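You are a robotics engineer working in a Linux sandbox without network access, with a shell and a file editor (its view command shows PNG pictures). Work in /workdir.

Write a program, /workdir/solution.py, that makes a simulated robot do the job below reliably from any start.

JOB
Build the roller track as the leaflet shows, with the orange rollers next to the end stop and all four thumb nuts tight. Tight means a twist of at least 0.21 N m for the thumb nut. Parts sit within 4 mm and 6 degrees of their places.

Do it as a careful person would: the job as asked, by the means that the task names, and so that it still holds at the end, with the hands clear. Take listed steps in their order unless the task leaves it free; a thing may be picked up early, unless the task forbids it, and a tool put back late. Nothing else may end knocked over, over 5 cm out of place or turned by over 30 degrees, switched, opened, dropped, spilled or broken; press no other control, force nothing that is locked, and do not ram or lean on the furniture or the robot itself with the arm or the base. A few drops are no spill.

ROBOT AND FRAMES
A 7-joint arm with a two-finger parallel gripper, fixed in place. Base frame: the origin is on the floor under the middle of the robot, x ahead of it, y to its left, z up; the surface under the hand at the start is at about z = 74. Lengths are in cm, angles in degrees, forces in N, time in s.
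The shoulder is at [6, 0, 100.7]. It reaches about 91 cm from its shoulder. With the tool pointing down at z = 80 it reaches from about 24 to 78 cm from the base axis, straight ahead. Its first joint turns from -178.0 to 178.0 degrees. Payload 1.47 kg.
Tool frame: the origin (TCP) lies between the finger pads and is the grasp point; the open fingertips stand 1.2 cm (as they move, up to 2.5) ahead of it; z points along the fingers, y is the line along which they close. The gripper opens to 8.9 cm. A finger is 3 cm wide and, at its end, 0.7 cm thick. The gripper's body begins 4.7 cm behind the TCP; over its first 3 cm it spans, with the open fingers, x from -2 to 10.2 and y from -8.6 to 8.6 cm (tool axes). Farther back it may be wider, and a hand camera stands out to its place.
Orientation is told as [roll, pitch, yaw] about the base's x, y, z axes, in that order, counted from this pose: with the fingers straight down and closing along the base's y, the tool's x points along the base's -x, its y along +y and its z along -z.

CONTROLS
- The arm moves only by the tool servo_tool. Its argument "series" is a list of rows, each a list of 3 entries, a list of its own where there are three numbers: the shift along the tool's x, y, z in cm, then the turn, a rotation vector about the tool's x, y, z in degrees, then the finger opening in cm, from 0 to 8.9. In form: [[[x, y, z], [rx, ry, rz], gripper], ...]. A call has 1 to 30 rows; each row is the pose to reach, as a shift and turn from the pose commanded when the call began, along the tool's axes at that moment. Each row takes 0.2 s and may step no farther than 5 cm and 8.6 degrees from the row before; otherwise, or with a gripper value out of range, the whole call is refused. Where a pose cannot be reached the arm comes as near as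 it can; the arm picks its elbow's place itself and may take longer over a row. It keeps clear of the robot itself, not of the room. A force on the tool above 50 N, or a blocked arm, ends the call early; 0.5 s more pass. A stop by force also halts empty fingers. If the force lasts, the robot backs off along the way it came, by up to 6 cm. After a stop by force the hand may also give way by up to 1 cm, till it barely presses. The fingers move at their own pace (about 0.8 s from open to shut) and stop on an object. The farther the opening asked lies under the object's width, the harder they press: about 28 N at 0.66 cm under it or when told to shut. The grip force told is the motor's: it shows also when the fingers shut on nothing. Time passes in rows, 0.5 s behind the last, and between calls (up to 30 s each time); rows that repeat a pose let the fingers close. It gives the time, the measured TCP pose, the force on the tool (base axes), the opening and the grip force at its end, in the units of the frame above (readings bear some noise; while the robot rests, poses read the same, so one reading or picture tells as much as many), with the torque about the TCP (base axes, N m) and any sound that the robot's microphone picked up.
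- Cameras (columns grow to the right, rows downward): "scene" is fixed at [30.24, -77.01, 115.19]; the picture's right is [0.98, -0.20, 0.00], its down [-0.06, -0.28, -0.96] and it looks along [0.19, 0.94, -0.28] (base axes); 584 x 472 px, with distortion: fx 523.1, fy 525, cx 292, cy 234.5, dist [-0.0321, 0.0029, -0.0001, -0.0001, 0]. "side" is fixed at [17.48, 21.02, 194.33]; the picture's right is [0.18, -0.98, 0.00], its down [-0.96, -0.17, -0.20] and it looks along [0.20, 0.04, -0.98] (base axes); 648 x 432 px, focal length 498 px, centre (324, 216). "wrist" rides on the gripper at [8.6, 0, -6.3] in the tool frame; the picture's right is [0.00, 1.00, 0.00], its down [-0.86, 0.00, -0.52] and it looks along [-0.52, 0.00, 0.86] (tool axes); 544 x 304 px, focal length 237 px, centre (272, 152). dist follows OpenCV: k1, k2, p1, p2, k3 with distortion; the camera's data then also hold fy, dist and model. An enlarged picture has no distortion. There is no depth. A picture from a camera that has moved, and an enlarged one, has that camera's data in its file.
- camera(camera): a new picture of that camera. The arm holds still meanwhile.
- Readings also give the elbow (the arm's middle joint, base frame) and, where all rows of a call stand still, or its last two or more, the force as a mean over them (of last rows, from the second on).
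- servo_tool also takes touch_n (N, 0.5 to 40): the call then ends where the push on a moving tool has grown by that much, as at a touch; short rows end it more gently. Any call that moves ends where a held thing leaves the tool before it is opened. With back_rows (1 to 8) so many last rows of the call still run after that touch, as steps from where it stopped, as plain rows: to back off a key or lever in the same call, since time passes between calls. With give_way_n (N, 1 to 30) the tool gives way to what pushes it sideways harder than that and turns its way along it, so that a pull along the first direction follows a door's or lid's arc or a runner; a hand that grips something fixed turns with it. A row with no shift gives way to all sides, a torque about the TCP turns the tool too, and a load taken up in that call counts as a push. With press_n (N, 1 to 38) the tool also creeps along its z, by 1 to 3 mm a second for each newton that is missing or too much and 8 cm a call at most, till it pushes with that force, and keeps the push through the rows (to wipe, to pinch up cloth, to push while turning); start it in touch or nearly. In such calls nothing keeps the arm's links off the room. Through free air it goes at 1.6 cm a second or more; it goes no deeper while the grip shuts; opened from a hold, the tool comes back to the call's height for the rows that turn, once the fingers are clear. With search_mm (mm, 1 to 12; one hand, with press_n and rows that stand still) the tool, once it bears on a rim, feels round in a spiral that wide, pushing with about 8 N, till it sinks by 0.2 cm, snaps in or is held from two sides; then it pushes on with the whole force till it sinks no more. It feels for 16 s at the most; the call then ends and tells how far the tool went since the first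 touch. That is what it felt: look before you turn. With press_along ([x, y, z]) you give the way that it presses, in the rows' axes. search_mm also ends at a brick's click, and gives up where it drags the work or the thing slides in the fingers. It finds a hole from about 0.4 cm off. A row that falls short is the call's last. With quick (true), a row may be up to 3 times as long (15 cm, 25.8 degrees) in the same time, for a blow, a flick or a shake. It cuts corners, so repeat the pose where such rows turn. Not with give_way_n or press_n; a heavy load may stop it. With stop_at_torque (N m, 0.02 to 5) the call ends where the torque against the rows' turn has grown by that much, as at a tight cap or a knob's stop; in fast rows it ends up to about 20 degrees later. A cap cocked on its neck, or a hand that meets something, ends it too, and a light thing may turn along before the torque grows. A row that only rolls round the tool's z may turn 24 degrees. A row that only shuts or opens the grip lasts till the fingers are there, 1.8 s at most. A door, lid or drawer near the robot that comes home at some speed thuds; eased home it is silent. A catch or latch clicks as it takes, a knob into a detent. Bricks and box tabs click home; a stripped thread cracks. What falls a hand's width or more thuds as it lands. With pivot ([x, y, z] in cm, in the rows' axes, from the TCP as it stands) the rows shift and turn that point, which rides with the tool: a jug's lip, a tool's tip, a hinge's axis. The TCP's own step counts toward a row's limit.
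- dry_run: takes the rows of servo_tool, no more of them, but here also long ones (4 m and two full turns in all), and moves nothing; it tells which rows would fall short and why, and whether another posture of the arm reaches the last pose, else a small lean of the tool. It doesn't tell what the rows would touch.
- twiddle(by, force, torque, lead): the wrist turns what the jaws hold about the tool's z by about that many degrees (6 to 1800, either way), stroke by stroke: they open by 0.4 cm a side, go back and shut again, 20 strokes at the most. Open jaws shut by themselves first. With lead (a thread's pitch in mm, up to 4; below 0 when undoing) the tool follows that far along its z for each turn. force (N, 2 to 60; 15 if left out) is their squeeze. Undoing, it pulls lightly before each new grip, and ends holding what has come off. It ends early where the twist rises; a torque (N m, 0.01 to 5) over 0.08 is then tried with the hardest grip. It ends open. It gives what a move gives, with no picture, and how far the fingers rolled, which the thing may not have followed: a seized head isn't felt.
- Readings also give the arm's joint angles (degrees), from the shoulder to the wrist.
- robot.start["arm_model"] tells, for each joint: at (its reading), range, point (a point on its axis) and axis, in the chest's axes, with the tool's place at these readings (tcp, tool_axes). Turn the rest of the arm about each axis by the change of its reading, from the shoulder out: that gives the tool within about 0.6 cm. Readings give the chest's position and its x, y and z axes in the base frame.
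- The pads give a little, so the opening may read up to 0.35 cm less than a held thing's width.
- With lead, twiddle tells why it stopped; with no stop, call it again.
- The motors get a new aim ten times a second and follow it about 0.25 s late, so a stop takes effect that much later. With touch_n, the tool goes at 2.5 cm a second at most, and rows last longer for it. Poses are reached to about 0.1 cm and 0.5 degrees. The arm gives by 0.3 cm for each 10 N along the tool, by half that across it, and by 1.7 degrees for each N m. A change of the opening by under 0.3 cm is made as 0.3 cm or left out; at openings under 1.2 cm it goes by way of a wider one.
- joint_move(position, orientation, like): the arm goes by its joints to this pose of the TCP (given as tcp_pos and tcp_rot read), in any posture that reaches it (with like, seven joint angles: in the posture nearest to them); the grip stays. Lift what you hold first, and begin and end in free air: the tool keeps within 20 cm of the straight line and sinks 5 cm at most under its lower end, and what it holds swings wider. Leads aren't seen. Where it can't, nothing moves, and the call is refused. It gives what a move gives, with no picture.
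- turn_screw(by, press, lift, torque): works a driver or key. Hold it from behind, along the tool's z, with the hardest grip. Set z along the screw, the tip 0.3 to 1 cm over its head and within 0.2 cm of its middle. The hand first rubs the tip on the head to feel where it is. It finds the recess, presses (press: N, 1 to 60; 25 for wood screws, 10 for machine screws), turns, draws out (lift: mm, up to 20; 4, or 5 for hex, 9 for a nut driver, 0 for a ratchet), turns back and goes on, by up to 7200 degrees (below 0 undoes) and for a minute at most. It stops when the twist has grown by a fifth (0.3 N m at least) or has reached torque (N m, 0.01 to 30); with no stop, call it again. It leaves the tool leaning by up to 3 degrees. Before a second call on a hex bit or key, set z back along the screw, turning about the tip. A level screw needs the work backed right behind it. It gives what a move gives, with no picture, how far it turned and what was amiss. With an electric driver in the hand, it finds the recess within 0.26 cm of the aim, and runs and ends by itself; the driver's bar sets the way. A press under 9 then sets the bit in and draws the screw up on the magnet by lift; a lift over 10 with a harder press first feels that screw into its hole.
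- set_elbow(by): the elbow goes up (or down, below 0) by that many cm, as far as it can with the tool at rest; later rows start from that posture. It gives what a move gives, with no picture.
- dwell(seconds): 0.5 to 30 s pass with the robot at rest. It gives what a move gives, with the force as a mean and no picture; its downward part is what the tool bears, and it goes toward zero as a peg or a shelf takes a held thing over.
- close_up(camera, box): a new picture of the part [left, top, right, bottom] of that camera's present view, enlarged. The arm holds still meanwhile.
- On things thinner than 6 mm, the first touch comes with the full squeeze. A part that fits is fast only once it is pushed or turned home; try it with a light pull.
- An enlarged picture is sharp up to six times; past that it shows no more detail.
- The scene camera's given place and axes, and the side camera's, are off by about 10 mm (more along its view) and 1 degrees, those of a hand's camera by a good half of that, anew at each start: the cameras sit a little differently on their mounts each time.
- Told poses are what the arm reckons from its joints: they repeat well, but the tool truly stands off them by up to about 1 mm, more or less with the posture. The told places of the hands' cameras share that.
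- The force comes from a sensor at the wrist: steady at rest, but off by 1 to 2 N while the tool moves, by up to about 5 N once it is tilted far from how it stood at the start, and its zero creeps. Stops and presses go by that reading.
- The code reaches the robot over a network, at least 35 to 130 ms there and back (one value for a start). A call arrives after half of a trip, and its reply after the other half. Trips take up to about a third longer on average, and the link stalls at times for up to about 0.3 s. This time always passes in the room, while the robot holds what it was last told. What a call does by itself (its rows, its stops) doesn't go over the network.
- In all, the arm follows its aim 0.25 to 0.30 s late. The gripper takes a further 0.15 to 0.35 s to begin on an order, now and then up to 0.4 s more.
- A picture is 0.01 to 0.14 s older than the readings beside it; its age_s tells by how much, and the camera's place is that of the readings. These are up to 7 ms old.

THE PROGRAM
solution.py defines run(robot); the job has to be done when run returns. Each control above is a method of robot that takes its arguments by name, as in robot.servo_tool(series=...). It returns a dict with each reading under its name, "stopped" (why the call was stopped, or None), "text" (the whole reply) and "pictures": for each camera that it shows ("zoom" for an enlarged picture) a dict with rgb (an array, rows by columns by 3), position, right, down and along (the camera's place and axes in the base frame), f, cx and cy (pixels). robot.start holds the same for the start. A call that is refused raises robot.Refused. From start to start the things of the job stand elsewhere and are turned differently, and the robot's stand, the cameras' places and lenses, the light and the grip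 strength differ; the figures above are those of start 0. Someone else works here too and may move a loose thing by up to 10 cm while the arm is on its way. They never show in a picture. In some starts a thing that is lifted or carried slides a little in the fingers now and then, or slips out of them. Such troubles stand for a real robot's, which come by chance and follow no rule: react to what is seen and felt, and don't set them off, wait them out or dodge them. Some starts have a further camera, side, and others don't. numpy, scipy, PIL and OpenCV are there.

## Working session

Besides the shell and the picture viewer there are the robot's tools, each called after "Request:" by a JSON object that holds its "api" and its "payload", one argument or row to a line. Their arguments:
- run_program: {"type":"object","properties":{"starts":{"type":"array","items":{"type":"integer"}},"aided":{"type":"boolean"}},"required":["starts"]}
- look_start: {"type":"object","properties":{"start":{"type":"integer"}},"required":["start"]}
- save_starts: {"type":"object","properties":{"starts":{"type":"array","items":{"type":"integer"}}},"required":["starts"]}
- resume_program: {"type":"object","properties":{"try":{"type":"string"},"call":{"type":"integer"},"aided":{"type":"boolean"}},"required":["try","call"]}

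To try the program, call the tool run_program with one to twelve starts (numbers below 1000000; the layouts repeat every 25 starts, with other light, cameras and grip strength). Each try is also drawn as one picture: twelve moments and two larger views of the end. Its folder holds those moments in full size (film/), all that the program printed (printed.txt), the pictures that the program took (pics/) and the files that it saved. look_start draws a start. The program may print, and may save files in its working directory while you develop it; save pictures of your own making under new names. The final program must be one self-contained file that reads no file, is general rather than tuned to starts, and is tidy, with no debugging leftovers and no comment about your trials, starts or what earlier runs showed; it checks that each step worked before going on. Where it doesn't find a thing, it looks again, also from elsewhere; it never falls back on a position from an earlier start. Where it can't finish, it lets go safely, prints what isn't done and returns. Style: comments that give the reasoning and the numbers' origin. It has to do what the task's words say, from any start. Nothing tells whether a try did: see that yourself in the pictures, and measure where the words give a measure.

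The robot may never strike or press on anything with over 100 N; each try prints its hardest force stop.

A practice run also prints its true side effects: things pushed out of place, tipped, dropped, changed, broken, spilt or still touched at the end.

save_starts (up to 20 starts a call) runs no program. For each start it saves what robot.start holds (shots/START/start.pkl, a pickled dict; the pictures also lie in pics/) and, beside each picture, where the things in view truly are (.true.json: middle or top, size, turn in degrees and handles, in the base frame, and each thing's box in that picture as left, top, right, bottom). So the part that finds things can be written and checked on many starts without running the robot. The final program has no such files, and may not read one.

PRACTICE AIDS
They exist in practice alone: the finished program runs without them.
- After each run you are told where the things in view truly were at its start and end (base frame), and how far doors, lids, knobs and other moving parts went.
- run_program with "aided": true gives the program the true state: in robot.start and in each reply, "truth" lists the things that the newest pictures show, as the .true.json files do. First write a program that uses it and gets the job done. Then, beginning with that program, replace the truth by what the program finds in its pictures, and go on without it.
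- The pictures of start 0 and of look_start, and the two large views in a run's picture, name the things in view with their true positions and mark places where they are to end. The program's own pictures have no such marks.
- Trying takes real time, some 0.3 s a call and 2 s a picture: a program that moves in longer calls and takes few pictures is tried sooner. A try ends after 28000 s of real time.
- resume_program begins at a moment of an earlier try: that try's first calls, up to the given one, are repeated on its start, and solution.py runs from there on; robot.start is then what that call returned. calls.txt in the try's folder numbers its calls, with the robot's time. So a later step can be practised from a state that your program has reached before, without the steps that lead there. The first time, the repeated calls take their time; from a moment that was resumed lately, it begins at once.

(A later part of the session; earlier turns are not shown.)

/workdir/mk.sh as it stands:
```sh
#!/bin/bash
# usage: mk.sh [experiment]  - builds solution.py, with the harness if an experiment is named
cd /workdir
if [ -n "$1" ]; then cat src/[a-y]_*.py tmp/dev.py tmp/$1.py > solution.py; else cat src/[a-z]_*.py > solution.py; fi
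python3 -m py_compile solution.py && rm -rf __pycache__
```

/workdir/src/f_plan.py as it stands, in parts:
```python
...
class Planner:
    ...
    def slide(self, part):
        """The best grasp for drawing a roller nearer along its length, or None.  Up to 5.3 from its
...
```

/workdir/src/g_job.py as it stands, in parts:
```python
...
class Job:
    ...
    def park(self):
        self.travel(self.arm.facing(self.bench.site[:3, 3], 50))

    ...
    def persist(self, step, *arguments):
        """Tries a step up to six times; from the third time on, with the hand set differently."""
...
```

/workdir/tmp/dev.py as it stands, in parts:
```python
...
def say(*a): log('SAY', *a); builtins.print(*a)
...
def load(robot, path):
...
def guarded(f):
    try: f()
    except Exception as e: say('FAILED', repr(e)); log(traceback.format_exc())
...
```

```bash
cd /workdir && cut -c1-220 runs/050_start133/log.txt; ls runs/050_start133
```

```text
==== steel roller [ 2.3 -0.   2.7]
STATE 174
  #175 t321 servo 24  p[39.01 12.35 20.95] F[0.2, 0.8, 0.1] M[-0.11, 0.03, -0.06] w3.89 g0.1 J[-25, 51, -11, 55, 25, 47, -32] 
RECOGNISE 19 cpu3.0
PLAN steel roller NONE cpu13.2
PLAN steel roller at [39.75 16.21  1.35] p5 tip[-5.98  0.   -0.28] r25/0 sw-80/-71 o3.3000000000000003 cpu9.4
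ERRAND steel roller (np.float64(0.9), np.float64(1.0), array([39.75, 16.21,  1.35]), array([ 34.73, -10.37,   1.35])) cpu9.4
  #180 t354 servo 30  p[32.86 14.9   7.  ] F[-0.1, 0.7, -0.4] M[-0.11, -0.03, -0.03] w3.29 g0.0 J[-9, 63, -27, 58, 34, 39, 63] 
  #181 t355 servo 3  p[32.87 14.9   7.  ] F[0.0, 0.7, -0.1] M[-0.1, -0.01, -0.03] w3.29 g0.0 J[-9, 63, -27, 58, 34, 39, 63] 
MEASURE steel roller loose [0.1  0.11 0.  ] [ 0.   0.  -0.5] q0.77 TRUE[-0.04 -0.03  0.08] yaw154.0 tilt90
  #183 t357 servo 4  p[32.85 15.13  6.49] F[-0.4, 0.6, 0.0] M[-0.09, -0.06, -0.02] w3.29 g0.0 J[-10, 64, -27, 57, 34, 39, 63] 
  #184 t360 servo 12 {'touch_n': 5} p[33.48 16.49  3.37] F[-0.3, 0.8, 0.1] M[-0.11, -0.04, -0.04] w3.29 g0.2 J[-13, 73, -26, 45, 34, 42, 66] 
  #185 t362 servo 4  p[33.48 16.5   3.38] F[-0.1, 0.9, 0.0] M[-0.18, -0.03, 0.0] w2.77 g28.2 J[-13, 73, -26, 45, 34, 42, 66] 
INSPECT steel roller [0.   0.04 0.09] [0.   0.   0.04] q0.71 TRUE[-0.03 -0.02  0.09] yaw161.0 tilt90
  #187 t363 set_e 0 {'by': 30} p[33.47 16.49  3.38] F[0.1, 0.2, 0.0] M[-0.12, -0.07, 0.05] w2.77 g27.9 J[-16, 72, -19, 46, 24, 40, 69] out of reach, approached as far as the arm can: row 1
  #188 t368 servo 24  p[28.62 -9.2   5.98] F[-0.5, -0.1, -1.3] M[0.1, -0.09, 0.01] w2.77 g27.9 J[-4, 30, -27, 109, 12, 43, 65] 
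  #189 t372 servo 15 {'touch_n': 4} p[28.64 -9.21  3.59] F[0.0, -0.4, 0.1] M[-0.03, -0.07, 0.05] w2.77 g28.0 J[-4, 33, -26, 109, 14, 40, 64] stopped in row 15: the force on the tool changed by as much as was asked
  #190 t374 servo 4  p[28.64 -9.21  3.59] F[-0.6, -0.1, 0.0] M[0.01, -0.09, 0.02] w3.29 g0.0 J[-4, 33, -26, 109, 14, 40, 64] 
  #191 t376 servo 7  p[28.26 -9.16  7.57] F[-0.4, 0.2, 0.1] M[-0.03, -0.06, 0.01] w3.29 g0.1 J[-2, 28, -28, 109, 11, 45, 66] 
  #192 t377 set_e 0 {'by': 30} p[28.26 -9.15  7.53] F[-0.5, 0.1, 0.3] M[-0.02, -0.06, 0.01] w3.29 g0.0 J[-17, 26, -12, 109, 0, 44, 73] out of reach, approached as far as the arm can: row 1
  #193 t382 servo 25  p[ 34.02 -14.34  21.  ] F[0.3, 0.7, -0.5] M[-0.12, 0.0, -0.06] w3.89 g0.1 J[-29, 0, -11, 128, 32, 28, -55] 
RECOGNISE 19 cpu2.6
PLAN steel roller at [ 34.75 -10.36   1.35] p-0 tip[ 0.    0.   -0.87] r0/0 sw-66/1 o3.9000000000000004 cpu0.1
  #198 t391 servo 27  p[ 34.77 -10.37   6.93] F[-0.3, -0.2, 0.2] M[0.02, -0.03, 0.01] w3.89 g0.0 J[-22, 32, -16, 100, 11, 50, 58] 
MEASURE steel roller loose [-0.03  0.05  0.  ] [0.   0.   0.49] q0.77 TRUE[0.02 0.06 0.08] yaw169.0 tilt90
  #200 t393 servo 4  p[ 34.76 -10.38   6.43] F[-0.3, 0.1, -0.1] M[-0.01, -0.03, 0.01] w3.89 g0.0 J[-22, 32, -16, 100, 12, 49, 58] 
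  #201 t396 servo 12 {'touch_n': 5} p[ 34.76 -10.36   2.99] F[-0.3, 0.1, 0.1] M[-0.03, -0.03, 0.01] w3.89 g0.1 J[-22, 36, -15, 101, 13, 45, 57] 
  #202 t398 servo 4  p[ 34.77 -10.36   3.  ] F[-0.3, 0.0, 0.3] M[-0.03, 0.0, 0.03] w2.74 g27.8 J[-22, 36, -15, 101, 13, 45, 57] 
INSPECT steel roller [0.01 0.04 0.13] [0.   0.   0.17] q0.65 TRUE[-0.   -0.    0.08] yaw169.0 tilt90
  #204 t405 servo 30  p[ 2.26 -0.05  7.27] F[-0.2, -0.1, -1.7] M[0.0, -0.02, 0.0] w2.74 g28.0 J[-8, 30, 8, 102, -5, 49, 2] 
  #205 t406 servo 1  p[ 2.26 -0.04  7.3 ] F[-0.2, 0.0, -1.4] M[-0.01, -0.02, 0.0] w2.74 g27.6 J[-8, 30, 8, 102, -5, 49, 2] 
TRACK  [0.   0.04 0.  ] [ 0.    0.   -0.05] q0.72 max0.05 cpu0.1
INSPECT steel roller [-0.01 -0.01 -0.03] [0.   0.   0.03] q0.75 TRUE[-0.05  0.01  0.08] yaw-89.0 tilt90
  #208 t407 servo 4  p[ 2.27 -0.03  7.09] F[-0.1, -0.1, -1.4] M[0.02, -0.01, 0.01] w2.74 g28.6 J[-8, 30, 8, 102, -5, 48, 2] 
  #209 t411 servo 18 {'touch_n': 5} p[2.35 0.04 4.31] F[0.0, 0.3, 1.1] M[-0.07, 0.16, 0.01] w2.74 g27.9 J[-8, 33, 7, 102, -5, 45, 2] stopped in row 18: the force on the tool changed by as much as was asked
LOWER h-0.02 [ 0.03 -0.04]
  #210 t413 servo 4  p[2.35 0.03 4.31] F[-0.3, 0.3, -0.3] M[-0.06, -0.04, 0.01] w3.29 g0.0 J[-8, 33, 7, 102, -5, 45, 2] 
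  #211 t415 servo 7  p[2.38 0.04 8.3 ] F[-0.4, 0.0, -0.2] M[-0.01, -0.05, 0.0] w3.29 g0.1 J[-8, 29, 8, 101, -4, 50, 2] 
MEASURE steel roller fitted [ 0.09 -0.05  0.06] [ 0.    0.   -0.19] q0.76 1 TRUE[ 0.06 -0.09  0.03] yaw-90.0 tilt90
SAY IN
  #213 t420 servo 18  p[ 0.13 -4.01 40.17] F[0.2, 0.7, -0.4] M[-0.09, -0.01, -0.05] w3.29 g0.0 J[-8, -12, 8, 111, 3, 49, -2] 
calls.txt
film
film.png
log.txt
ov_0182_hover.jpg
ov_0186_hand.jpg
ov_0199_hover.jpg
ov_0203_hand.jpg
ov_0207_hand.jpg
ov_0212_seat.jpg
pics
printed.txt
solution.py
state_174.pkl
```

```bash
cd /workdir && cat > tmp/x8.py <<EOF
def run(robot):
    job = load(robot, '/workdir/runs/047_start126/state_179.pkl')
    def go():
        job.persist(job.complete, job.bench.seats[5]); say('IN')
    guarded(go); job.park()
EOF
./mk.sh x8; grep STATE runs/047_start136/log.txt | sed -n 6p
```

```text
STATE 185
```

Request:
{"api": "resume_program", "payload": {
  "try": "047_start126",
  "call": 179,
  "aided": true
}}

```text
start 126: the program ran to its end; ended at 446 s after 39 calls; force stops 0; side effects: none; picture: runs/051_start126/film.png
truly, at the start (base frame, cm): slotted side rail middle [62.5, 18.5, 75.8], turned 0.0 degrees; guide bar middle [60.8, 31.6, 74.8], turned 0.0 degrees; slotted side rail middle [59.9, 23.7, 75.8], turned 6.0 degrees; guide bar middle [60.3, 36.6, 74.8], turned 1.0 degrees; steel roller middle [54.6, -42.2, 76.2], turned 0.0 degrees; steel roller middle [65.4, -42.1, 76.2], turned 0.0 degrees; steel roller middle [70.8, -42.0, 76.2], turned 0.0 degrees; steel roller middle [81.6, -41.9, 76.2], turned 0.0 degrees; brake roller middle [60.0, -42.1, 76.2], turned 0.0 degrees; brake roller middle [76.2, -42.0, 76.2], turned 0.0 degrees; spacer sleeve middle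 [51.7, -5.8, 75.5], turned -60.0 degrees; spacer sleeve middle [54.1, 10.8, 75.5], turned 81.0 degrees; spacer sleeve middle [48.5, -16.9, 75.5], turned -112.0 degrees; spacer sleeve middle [52.0, -27.8, 75.5], turned -49.0 degrees; end stop middle [49.8, -11.7, 77.1], turned -97.0 degrees; thumb nut middle [46.5, 11.3, 74.8], turned -57.0 degrees
truly, at the end (base frame, cm): slotted side rail middle [60.0, -4.0, 76.6], turned -90.0 degrees; guide bar middle [60.8, 31.6, 74.8], turned 0.0 degrees; slotted side rail middle [77.1, -4.0, 76.6], turned -90.0 degrees; guide bar middle [60.3, 36.6, 74.8], turned 1.0 degrees; steel roller middle [68.7, 7.6, 77.5], turned -90.0 degrees; steel roller middle [68.7, 3.0, 77.5], turned -90.0 degrees; steel roller middle [68.7, -1.7, 77.5], turned -90.0 degrees; steel roller middle [68.7, -6.3, 77.5], turned -90.0 degrees; brake roller middle [60.0, -42.1, 76.2], turned 132.0 degrees; brake roller middle [76.2, -42.0, 76.2], turned 133.0 degrees; spacer sleeve middle [51.7, -5.8, 75.5], turned -60.0 degrees; spacer sleeve middle [54.1, 10.8, 75.5], turned 81.0 degrees; spacer sleeve middle [48.5, -16.9, 75.5], turned -112.0 degrees; spacer sleeve middle [52.0, -27.8, 75.5], turned -49.0 degrees; end stop middle [49.8, -11.7, 77.1], turned -97.0 degrees; thumb nut middle [46.5, 11.3, 74.8], turned -57.0 degrees
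IN
```

```bash
cd /workdir && cut -c1-220 runs/051_start126/log.txt
```

```text
==== steel roller [2.3 0.  2.7]
STATE 179
  #180 t337 servo 23  p[36.58  6.64 20.34] F[-0.3, -0.2, -0.5] M[-0.01, -0.08, 0.05] w3.91 g0.0 J[-37, 49, 6, 62, 22, 37, -49] 
RECOGNISE 19 cpu2.4
PLAN steel roller NONE cpu7.4
PLAN steel roller NONE cpu6.3
PLAN steel roller NONE cpu6.1
PLAN steel roller NONE cpu6.5
PLAN steel roller at [37.92 13.09  1.35] p25 tip[-6.03  0.    0.06] r25/25 sw-76/-79 o3.4000000000000004 cpu2.3
SLIDE 2.7 4.8
ERRAND steel roller (np.float64(0.9), np.float64(0.9), array([37.92, 13.09,  1.35]), array([33.15, 13.05,  1.35])) cpu21.3
  #185 t374 servo 30  p[29.14 10.45  6.8 ] F[-0.2, 0.2, -0.3] M[-0.07, -0.04, 0.02] w3.43 g0.0 J[-2, 66, -34, 62, 23, 28, 68] 
  #186 t375 servo 2  p[29.15 10.45  6.82] F[-0.3, 0.2, -0.1] M[-0.07, -0.05, 0.02] w3.43 g0.0 J[-2, 66, -34, 62, 23, 28, 68] 
MEASURE steel roller loose [0.03 0.07 0.  ] [ 0.    0.   -1.07] q0.70 TRUE[-0.06 -0.01  0.04] yaw165.0 tilt90
  #188 t376 servo 4  p[29.32 10.76  6.32] F[-0.3, 0.2, -0.3] M[-0.08, -0.06, 0.03] w3.43 g0.1 J[-3, 67, -34, 60, 23, 28, 69] 
  #189 t379 servo 12 {'touch_n': 5} p[30.84 12.08  3.4 ] F[-0.3, 0.0, -0.3] M[-0.06, -0.05, 0.04] w3.43 g0.0 J[-8, 76, -34, 47, 22, 31, 71] 
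  #190 t381 servo 4  p[30.83 12.08  3.4 ] F[-0.2, 0.5, -0.4] M[-0.08, -0.05, 0.02] w2.75 g20.4 J[-8, 76, -34, 47, 22, 31, 71] 
INSPECT steel roller [ 0.   -0.01  0.13] [ 0.   -0.    0.43] q0.65 TRUE[-0.15  0.02  0.09] yaw179.0 tilt90
  #192 t386 servo 18 {'touch_n': 8} p[26.07 12.03  3.43] F[-0.4, 0.4, -0.3] M[-0.04, -0.03, 0.02] w2.75 g20.8 J[0, 71, -35, 58, 22, 28, 73] 
  #193 t388 servo 4  p[26.07 12.03  3.43] F[-0.2, 0.2, -0.3] M[-0.08, -0.05, 0.03] w3.33 g0.1 J[0, 71, -35, 58, 22, 28, 73] 
  #194 t390 servo 7  p[24.39 10.45  6.74] F[-0.2, 0.1, -0.3] M[-0.06, -0.04, 0.02] w3.33 g0.0 J[5, 63, -36, 70, 22, 26, 72] 
  #195 t391 set_e 0 {'by': 30} p[24.31 10.5   6.77] F[-0.2, 0.4, -0.4] M[-0.1, -0.05, 0.02] w3.33 g0.1 J[-3, 59, -24, 70, 0, 24, 84] out of reach, approached as far as the arm can: row 1
  #196 t397 servo 30  p[32.53  7.86 20.69] F[-0.1, 0.0, -0.4] M[-0.03, -0.04, 0.0] w3.91 g0.0 J[-42, 50, 20, 61, 2, 40, -35] 
  #197 t398 servo 2  p[32.53  7.86 20.68] F[-0.2, -0.1, -0.4] M[0.0, -0.05, 0.02] w3.91 g0.0 J[-42, 50, 20, 61, 2, 40, -35] 
RECOGNISE 19 cpu3.0
PLAN steel roller at [33.12 13.08  1.35] p10 tip[-3.9   0.   -0.59] r25/0 sw-71/6 o3.3000000000000003 cpu6.5
  #202 t415 servo 30  p[28.1  10.61  6.59] F[-0.3, 0.0, -0.7] M[-0.04, -0.06, 0.02] w3.33 g0.1 J[-20, 62, -6, 57, 9, 34, 64] 
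  #203 t416 servo 3  p[28.1  10.63  6.63] F[-0.2, 0.1, -0.6] M[-0.05, -0.05, 0.01] w3.33 g0.1 J[-20, 62, -6, 57, 9, 34, 64] 
MEASURE steel roller loose [0.04 0.11 0.  ] [ 0.    0.   -0.48] q0.71 TRUE[-0.06 -0.01  0.04] yaw-98.0 tilt90
  #205 t418 servo 4  p[28.14 10.82  6.19] F[-0.2, 0.2, -0.6] M[-0.06, -0.06, 0.01] w3.33 g0.1 J[-20, 63, -6, 56, 9, 35, 64] 
  #206 t421 servo 12 {'touch_n': 5} p[28.77 12.25  2.98] F[-0.1, 0.2, -0.3] M[-0.06, -0.03, 0.0] w3.33 g0.0 J[-21, 73, -6, 42, 9, 38, 66] 
  #207 t423 servo 4  p[28.77 12.27  2.98] F[0.2, 0.3, -0.2] M[-0.15, -0.07, 0.09] w2.75 g21.2 J[-21, 73, -6, 43, 9, 38, 66] 
INSPECT steel roller [0.   0.02 0.13] [ 0.   -0.    0.49] q0.61 TRUE[-0.1  -0.13  0.1 ] yaw4.0 tilt90
  #209 t430 servo 30  p[ 4.77 -3.82 13.77] F[-0.5, -0.2, -1.9] M[0.02, 0.01, 0.03] w2.75 g20.8 J[-23, 22, 15, 106, -4, 43, 2] 
  #210 t432 servo 9  p[ 2.29 -4.32  7.5 ] F[-0.3, 0.0, -2.1] M[-0.03, 0.01, 0.02] w2.75 g20.7 J[-20, 27, 14, 110, -9, 34, 0] 
TRACK  [-0.01  0.    0.  ] [ 0.    0.   -0.07] q0.67 max0.03 cpu0.1
INSPECT steel roller [-0.   -0.01  0.01] [-0.   0.  -0.2] q0.75 TRUE[ 0.02 -0.02  0.07] yaw-90.0 tilt90
  #213 t434 servo 4  p[ 2.31 -4.3   7.35] F[-0.4, 0.3, -1.9] M[-0.07, 0.0, 0.01] w2.75 g21.1 J[-20, 27, 14, 110, -9, 34, 0] 
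  #214 t438 servo 18 {'touch_n': 5} p[ 2.31 -4.31  4.45] F[0.0, 0.1, -0.7] M[-0.03, -0.17, 0.03] w2.75 g21.3 J[-19, 30, 13, 111, -10, 30, 0] stopped in row 18: the force on the tool changed by as much as was asked
LOWER h-0.10 [ 0.02 -0.01]
  #215 t440 servo 4  p[ 2.32 -4.31  4.45] F[-0.4, 0.0, -0.5] M[-0.03, -0.06, 0.02] w3.26 g0.0 J[-19, 30, 13, 111, -10, 30, 0] 
  #216 t442 servo 7  p[ 2.34 -5.01  8.39] F[-0.4, 0.2, -0.5] M[-0.06, -0.06, 0.01] w3.26 g0.0 J[-20, 25, 15, 112, -8, 34, -1] 
MEASURE steel roller fitted [0.18 0.06 0.11] [0.   0.   0.36] q0.87 1 TRUE[ 0.12 -0.03 -0.01] yaw-90.0 tilt90
SAY IN
  #218 t446 servo 18  p[-0.37 -3.93 40.18] F[-0.3, 0.1, -0.4] M[-0.04, -0.07, 0.01] w3.26 g0.1 J[-20, -2, 17, 101, 0, 50, 0] 
```

```bash
cd /workdir && cat > tmp/x8.py <<EOF
_holds = holds
def errand(s, part):
    global holds
    holds = lambda name: _holds(name) if name == 'axle' else []
    try: return s.slide(part)
    finally: holds = _holds
Planner.errand = errand
def run(robot):
    job = load(robot, '/workdir/runs/047_start136/state_185.pkl')
    def go():
        job.persist(job.complete, job.bench.seats[5]); say('IN')
    guarded(go); job.park()
EOF
./mk.sh x8
```

```text
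(no output)
```

Request:
{"api": "resume_program", "payload": {
  "try": "047_start136",
  "call": 185,
  "aided": true
}}

```text
start 136: the program ran to its end; ended at 439 s after 38 calls; force stops 0; side effects: none; picture: runs/052_start136/film.png
truly, at the start (base frame, cm): slotted side rail middle [55.1, 8.0, 75.8], turned -3.0 degrees; guide bar middle [51.8, 20.1, 74.8], turned 0.0 degrees; slotted side rail middle [59.5, 14.6, 75.8], turned 6.0 degrees; guide bar middle [61.8, 29.7, 74.8], turned 173.0 degrees; steel roller middle [45.3, -45.3, 76.2], turned 0.0 degrees; steel roller middle [55.6, -48.7, 76.2], turned 0.0 degrees; steel roller middle [60.7, -50.3, 76.2], turned 0.0 degrees; steel roller middle [71.0, -53.7, 76.2], turned 0.0 degrees; brake roller middle [50.4, -47.0, 76.2], turned 0.0 degrees; brake roller middle [65.8, -52.0, 76.2], turned 0.0 degrees; spacer sleeve middle [36.4, -19.9, 75.5], turned 122.0 degrees; spacer sleeve middle [37.6, -14.7, 75.5], turned -85.0 degrees; spacer sleeve middle [60.3, -34.7, 75.5], turned 44.0 degrees; spacer sleeve middle [33.7, -38.1, 75.5], turned 56.0 degrees; end stop middle [37.3, -31.9, 77.1], turned -86.0 degrees; thumb nut middle [42.8, -2.2, 74.8], turned 21.0 degrees
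truly, at the end (base frame, cm): slotted side rail middle [67.0, -14.0, 76.6], turned -90.0 degrees; guide bar middle [51.8, 20.1, 74.8], turned 0.0 degrees; slotted side rail middle [50.0, -14.0, 76.6], turned -90.0 degrees; guide bar middle [61.8, 29.7, 74.8], turned 173.0 degrees; steel roller middle [58.4, -2.5, 77.5], turned -90.0 degrees; steel roller middle [58.5, -7.1, 77.5], turned -90.0 degrees; steel roller middle [58.5, -11.7, 77.5], turned -90.0 degrees; steel roller middle [58.5, -16.3, 77.5], turned -90.0 degrees; brake roller middle [50.4, -47.0, 76.2], turned 48.0 degrees; brake roller middle [65.8, -52.0, 76.2], turned 48.0 degrees; spacer sleeve middle [36.4, -19.9, 75.5], turned 122.0 degrees; spacer sleeve middle [37.6, -14.7, 75.5], turned -85.0 degrees; spacer sleeve middle [60.3, -34.7, 75.5], turned 44.0 degrees; spacer sleeve middle [33.7, -38.1, 75.5], turned 56.0 degrees; end stop middle [37.3, -31.9, 77.1], turned -86.0 degrees; thumb nut middle [42.8, -2.2, 74.8], turned 21.0 degrees
IN
```

```bash
cd /workdir && cut -c1-200 runs/052_start136/log.txt
```

```text
==== steel roller [2.3 0.  2.7]
STATE 185
  #186 t349 servo 23  p[38.43  8.69 21.03] F[0.2, 0.0, -0.2] M[0.01, 0.0, 0.0] w3.88 g0.0 J[-44, 56, 1, 45, 16, 52, -32] 
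RECOGNISE 19 cpu2.2
PLAN steel roller NONE cpu9.2
PLAN steel roller at [39.65 12.37  1.35] p-0 tip[-9.4   0.   -1.22] r25/25 sw-75/-78 o1.5 cpu0.1
SLIDE 0.8 5.3
  #191 t368 servo 30  p[30.09 13.18  6.13] F[0.2, 0.4, 0.0] M[-0.05, 0.02, -0.03] w1.48 g0.1 J[-28, 63, -14, 55, 28, 40, 58] 
  #192 t370 servo 2  p[30.09 13.17  6.13] F[0.2, 0.3, -0.3] M[-0.03, 0.0, -0.02] w1.48 g0.0 J[-28, 63, -14, 55, 28, 40, 58] 
MEASURE steel roller loose [0.04 0.01 0.  ] [ 0.    0.   -0.64] q0.93 TRUE[ 0.1  -0.04 -0.01] yaw160.0 tilt90
  #194 t371 servo 4  p[30.06 13.44  5.67] F[0.4, 0.0, 0.0] M[0.0, 0.04, -0.01] w1.48 g0.0 J[-28, 64, -14, 54, 28, 41, 59] 
  #195 t374 servo 12 {'touch_n': 5} p[30.49 14.8   2.47] F[0.2, 0.2, -0.1] M[-0.02, 0.01, -0.02] w1.48 g0.1 J[-29, 73, -14, 42, 28, 43, 61] 
  #196 t376 servo 4  p[30.5  14.82  2.49] F[0.7, -0.4, 0.4] M[-0.05, 0.03, 0.04] w0.76 g22.3 J[-29, 73, -14, 42, 28, 43, 61] 
INSPECT steel roller [0.   0.1  0.07] [-0.    0.    0.45] q0.62 TRUE[-0.01 -0.04  0.  ] yaw-15.0 tilt90
  #198 t381 servo 20 {'touch_n': 8} p[25.48 16.5   2.52] F[0.2, 0.1, 0.2] M[-0.03, 0.05, 0.01] w0.76 g22.5 J[-23, 68, -14, 53, 28, 37, 63] 
  #199 t383 servo 4  p[25.48 16.5   2.52] F[0.0, -0.1, 0.0] M[0.02, 0.0, 0.01] w1.41 g0.0 J[-23, 68, -14, 53, 28, 37, 63] 
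  #200 t385 servo 7  p[24.99 14.93  6.09] F[0.4, 0.0, -0.2] M[0.0, 0.03, -0.02] w1.41 g0.0 J[-22, 60, -15, 62, 28, 37, 62] 
  #201 t392 servo 30  p[33.31 10.22 21.  ] F[0.3, -0.3, 0.1] M[0.05, 0.04, 0.01] w3.91 g0.0 J[-39, 47, -1, 60, 16, 44, -30] 
  #202 t393 servo 3  p[33.3  10.22 20.96] F[0.1, -0.1, -0.1] M[0.02, 0.01, 0.0] w3.91 g0.0 J[-39, 47, -1, 60, 16, 44, -30] 
RECOGNISE 19 cpu1.9
PLAN steel roller at [34.61 14.01  1.35] p-0 tip[-4.    0.   -0.87] r25/0 sw-75/19 o3.9000000000000004 cpu5.0
  #207 t407 servo 30  p[30.09 13.07  6.49] F[0.5, 0.5, 0.2] M[-0.05, 0.07, -0.05] w3.91 g0.2 J[-27, 63, -15, 56, 29, 41, 59] 
  #208 t408 servo 3  p[30.06 13.07  6.5 ] F[0.2, 0.1, -0.1] M[-0.01, 0.01, -0.01] w3.91 g0.0 J[-27, 63, -15, 56, 29, 41, 59] 
MEASURE steel roller loose [0.14 0.03 0.  ] [ 0.    0.   -0.45] q0.69 TRUE[ 0.06  0.03 -0.01] yaw-115.0 tilt90
  #210 t410 servo 4  p[30.14 13.26  5.98] F[0.2, 0.1, -0.2] M[-0.01, 0.02, -0.02] w3.91 g0.0 J[-28, 64, -15, 54, 29, 41, 59] 
  #211 t413 servo 12 {'touch_n': 5} p[30.56 14.61  2.83] F[-0.1, 0.1, -0.3] M[-0.01, -0.04, -0.01] w3.91 g0.0 J[-29, 73, -14, 43, 28, 43, 61] 
  #212 t415 servo 4  p[30.58 14.62  2.85] F[0.4, 0.0, -0.2] M[-0.08, 0.0, 0.01] w2.77 g23.0 J[-29, 73, -14, 43, 28, 43, 60] 
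INSPECT steel roller [0.   0.06 0.01] [-0.   0.   0.2] q0.71 TRUE[ 0.01  0.02 -0.  ] yaw163.0 tilt90
  #214 t422 servo 30  p[ 8.22 -2.8  13.51] F[0.1, 0.1, -1.7] M[0.01, 0.09, 0.0] w2.77 g23.2 J[-24, 19, -2, 107, 7, 55, -8] 
  #215 t425 servo 12  p[ 2.38 -4.11  7.21] F[0.3, 0.0, -1.7] M[0.0, 0.11, 0.01] w2.77 g22.5 J[-20, 19, 1, 118, 0, 42, -19] 
TRACK  [0.03 0.01 0.  ] [ 0.    0.   -0.03] q0.78 max0.04 cpu0.1
INSPECT steel roller [0.   0.   0.01] [-0.    0.    0.06] q0.67 TRUE[-0.08  0.03 -0.04] yaw-89.0 tilt90
  #218 t427 servo 4  p[ 2.31 -4.    6.97] F[0.3, 0.1, -1.7] M[-0.01, 0.1, 0.0] w2.77 g23.0 J[-20, 20, 1, 118, 0, 42, -18] 
  #219 t431 servo 17 {'touch_n': 5} p[ 2.33 -3.98  4.33] F[0.3, 0.1, -0.7] M[-0.01, -0.07, 0.01] w2.77 g22.9 J[-19, 23, 1, 119, 0, 39, -18] stopped in row 17: the force on the tool changed by as much 
LOWER h0.00 [ 0.02 -0.02]
  #220 t433 servo 4  p[ 2.33 -3.98  4.33] F[0.1, 0.3, -0.3] M[-0.03, 0.01, 0.0] w3.27 g0.1 J[-19, 23, 1, 119, 0, 39, -18] 
  #221 t435 servo 7  p[ 2.34 -4.02  8.33] F[0.1, 0.1, -0.4] M[-0.01, 0.01, 0.0] w3.27 g0.2 J[-19, 18, 1, 118, 0, 44, -18] 
MEASURE steel roller fitted [0.08 0.01 0.09] [0.   0.   0.27] q0.77 1 TRUE[-0.02  0.02 -0.06] yaw-90.0 tilt90
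SAY IN
  #223 t439 servo 18  p[-1.05 -3.86 40.13] F[0.1, 0.0, -0.2] M[0.02, 0.0, -0.01] w3.27 g0.1 J[-19, -18, 3, 117, 1, 50, -1] 
```

```bash
cd /workdir && cp -r src tmp/src_053 && ./mk.sh x0 && cat tmp/sum.py
```

```text
import re,glob,sys
import numpy as np
for f in sorted(glob.glob(f'/workdir/runs/{sys.argv[1]}_*/log.txt')):
    L=open(f).read().split('\n'); name=f.split('/')[-2]
    tq=[(float(m[1]),float(m[2])) for l in L if (m:=re.match(r'TRACK .*q([\d.]+) max([\d.]+)',l))]
    ok=[t for t in tq if t[0]>0.4]
    n=lambda s: sum(s in l for l in L)
    print(name,'track',len(tq),'low',len(tq)-len(ok),'wide',n('TRACK wide'),'moved',n('MOVED'),'maxnoise',np.sort([t[1] for t in ok])[-3:],'search',n('search_mm'),'tight',n('TIGHT'),'elbow',n('set_e'),'joint',n('joint'))
    for l in L:
        if (m:=re.match(r'INSPECT (.*?) \[(.*?)\] \[(.*?)\] q([\d.]+)',l)):
            d=np.array(m[2].split(),float); r=np.array(m[3].split(),float)
            if np.linalg.norm(d)>0.27 or abs(r).max()>2.5 or float(m[4])<0.5: print('    ',l[:150])
        if (m:=re.match(r'MEASURE (.*?) fitted \[(.*?)\] \[(.*?)\] q([\d.]+)',l)):
            d=np.array(m[2].split(),float)
            if np.linalg.norm(d)>0.3 or float(m[4])<0.55: print('    ',l[:150])
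```

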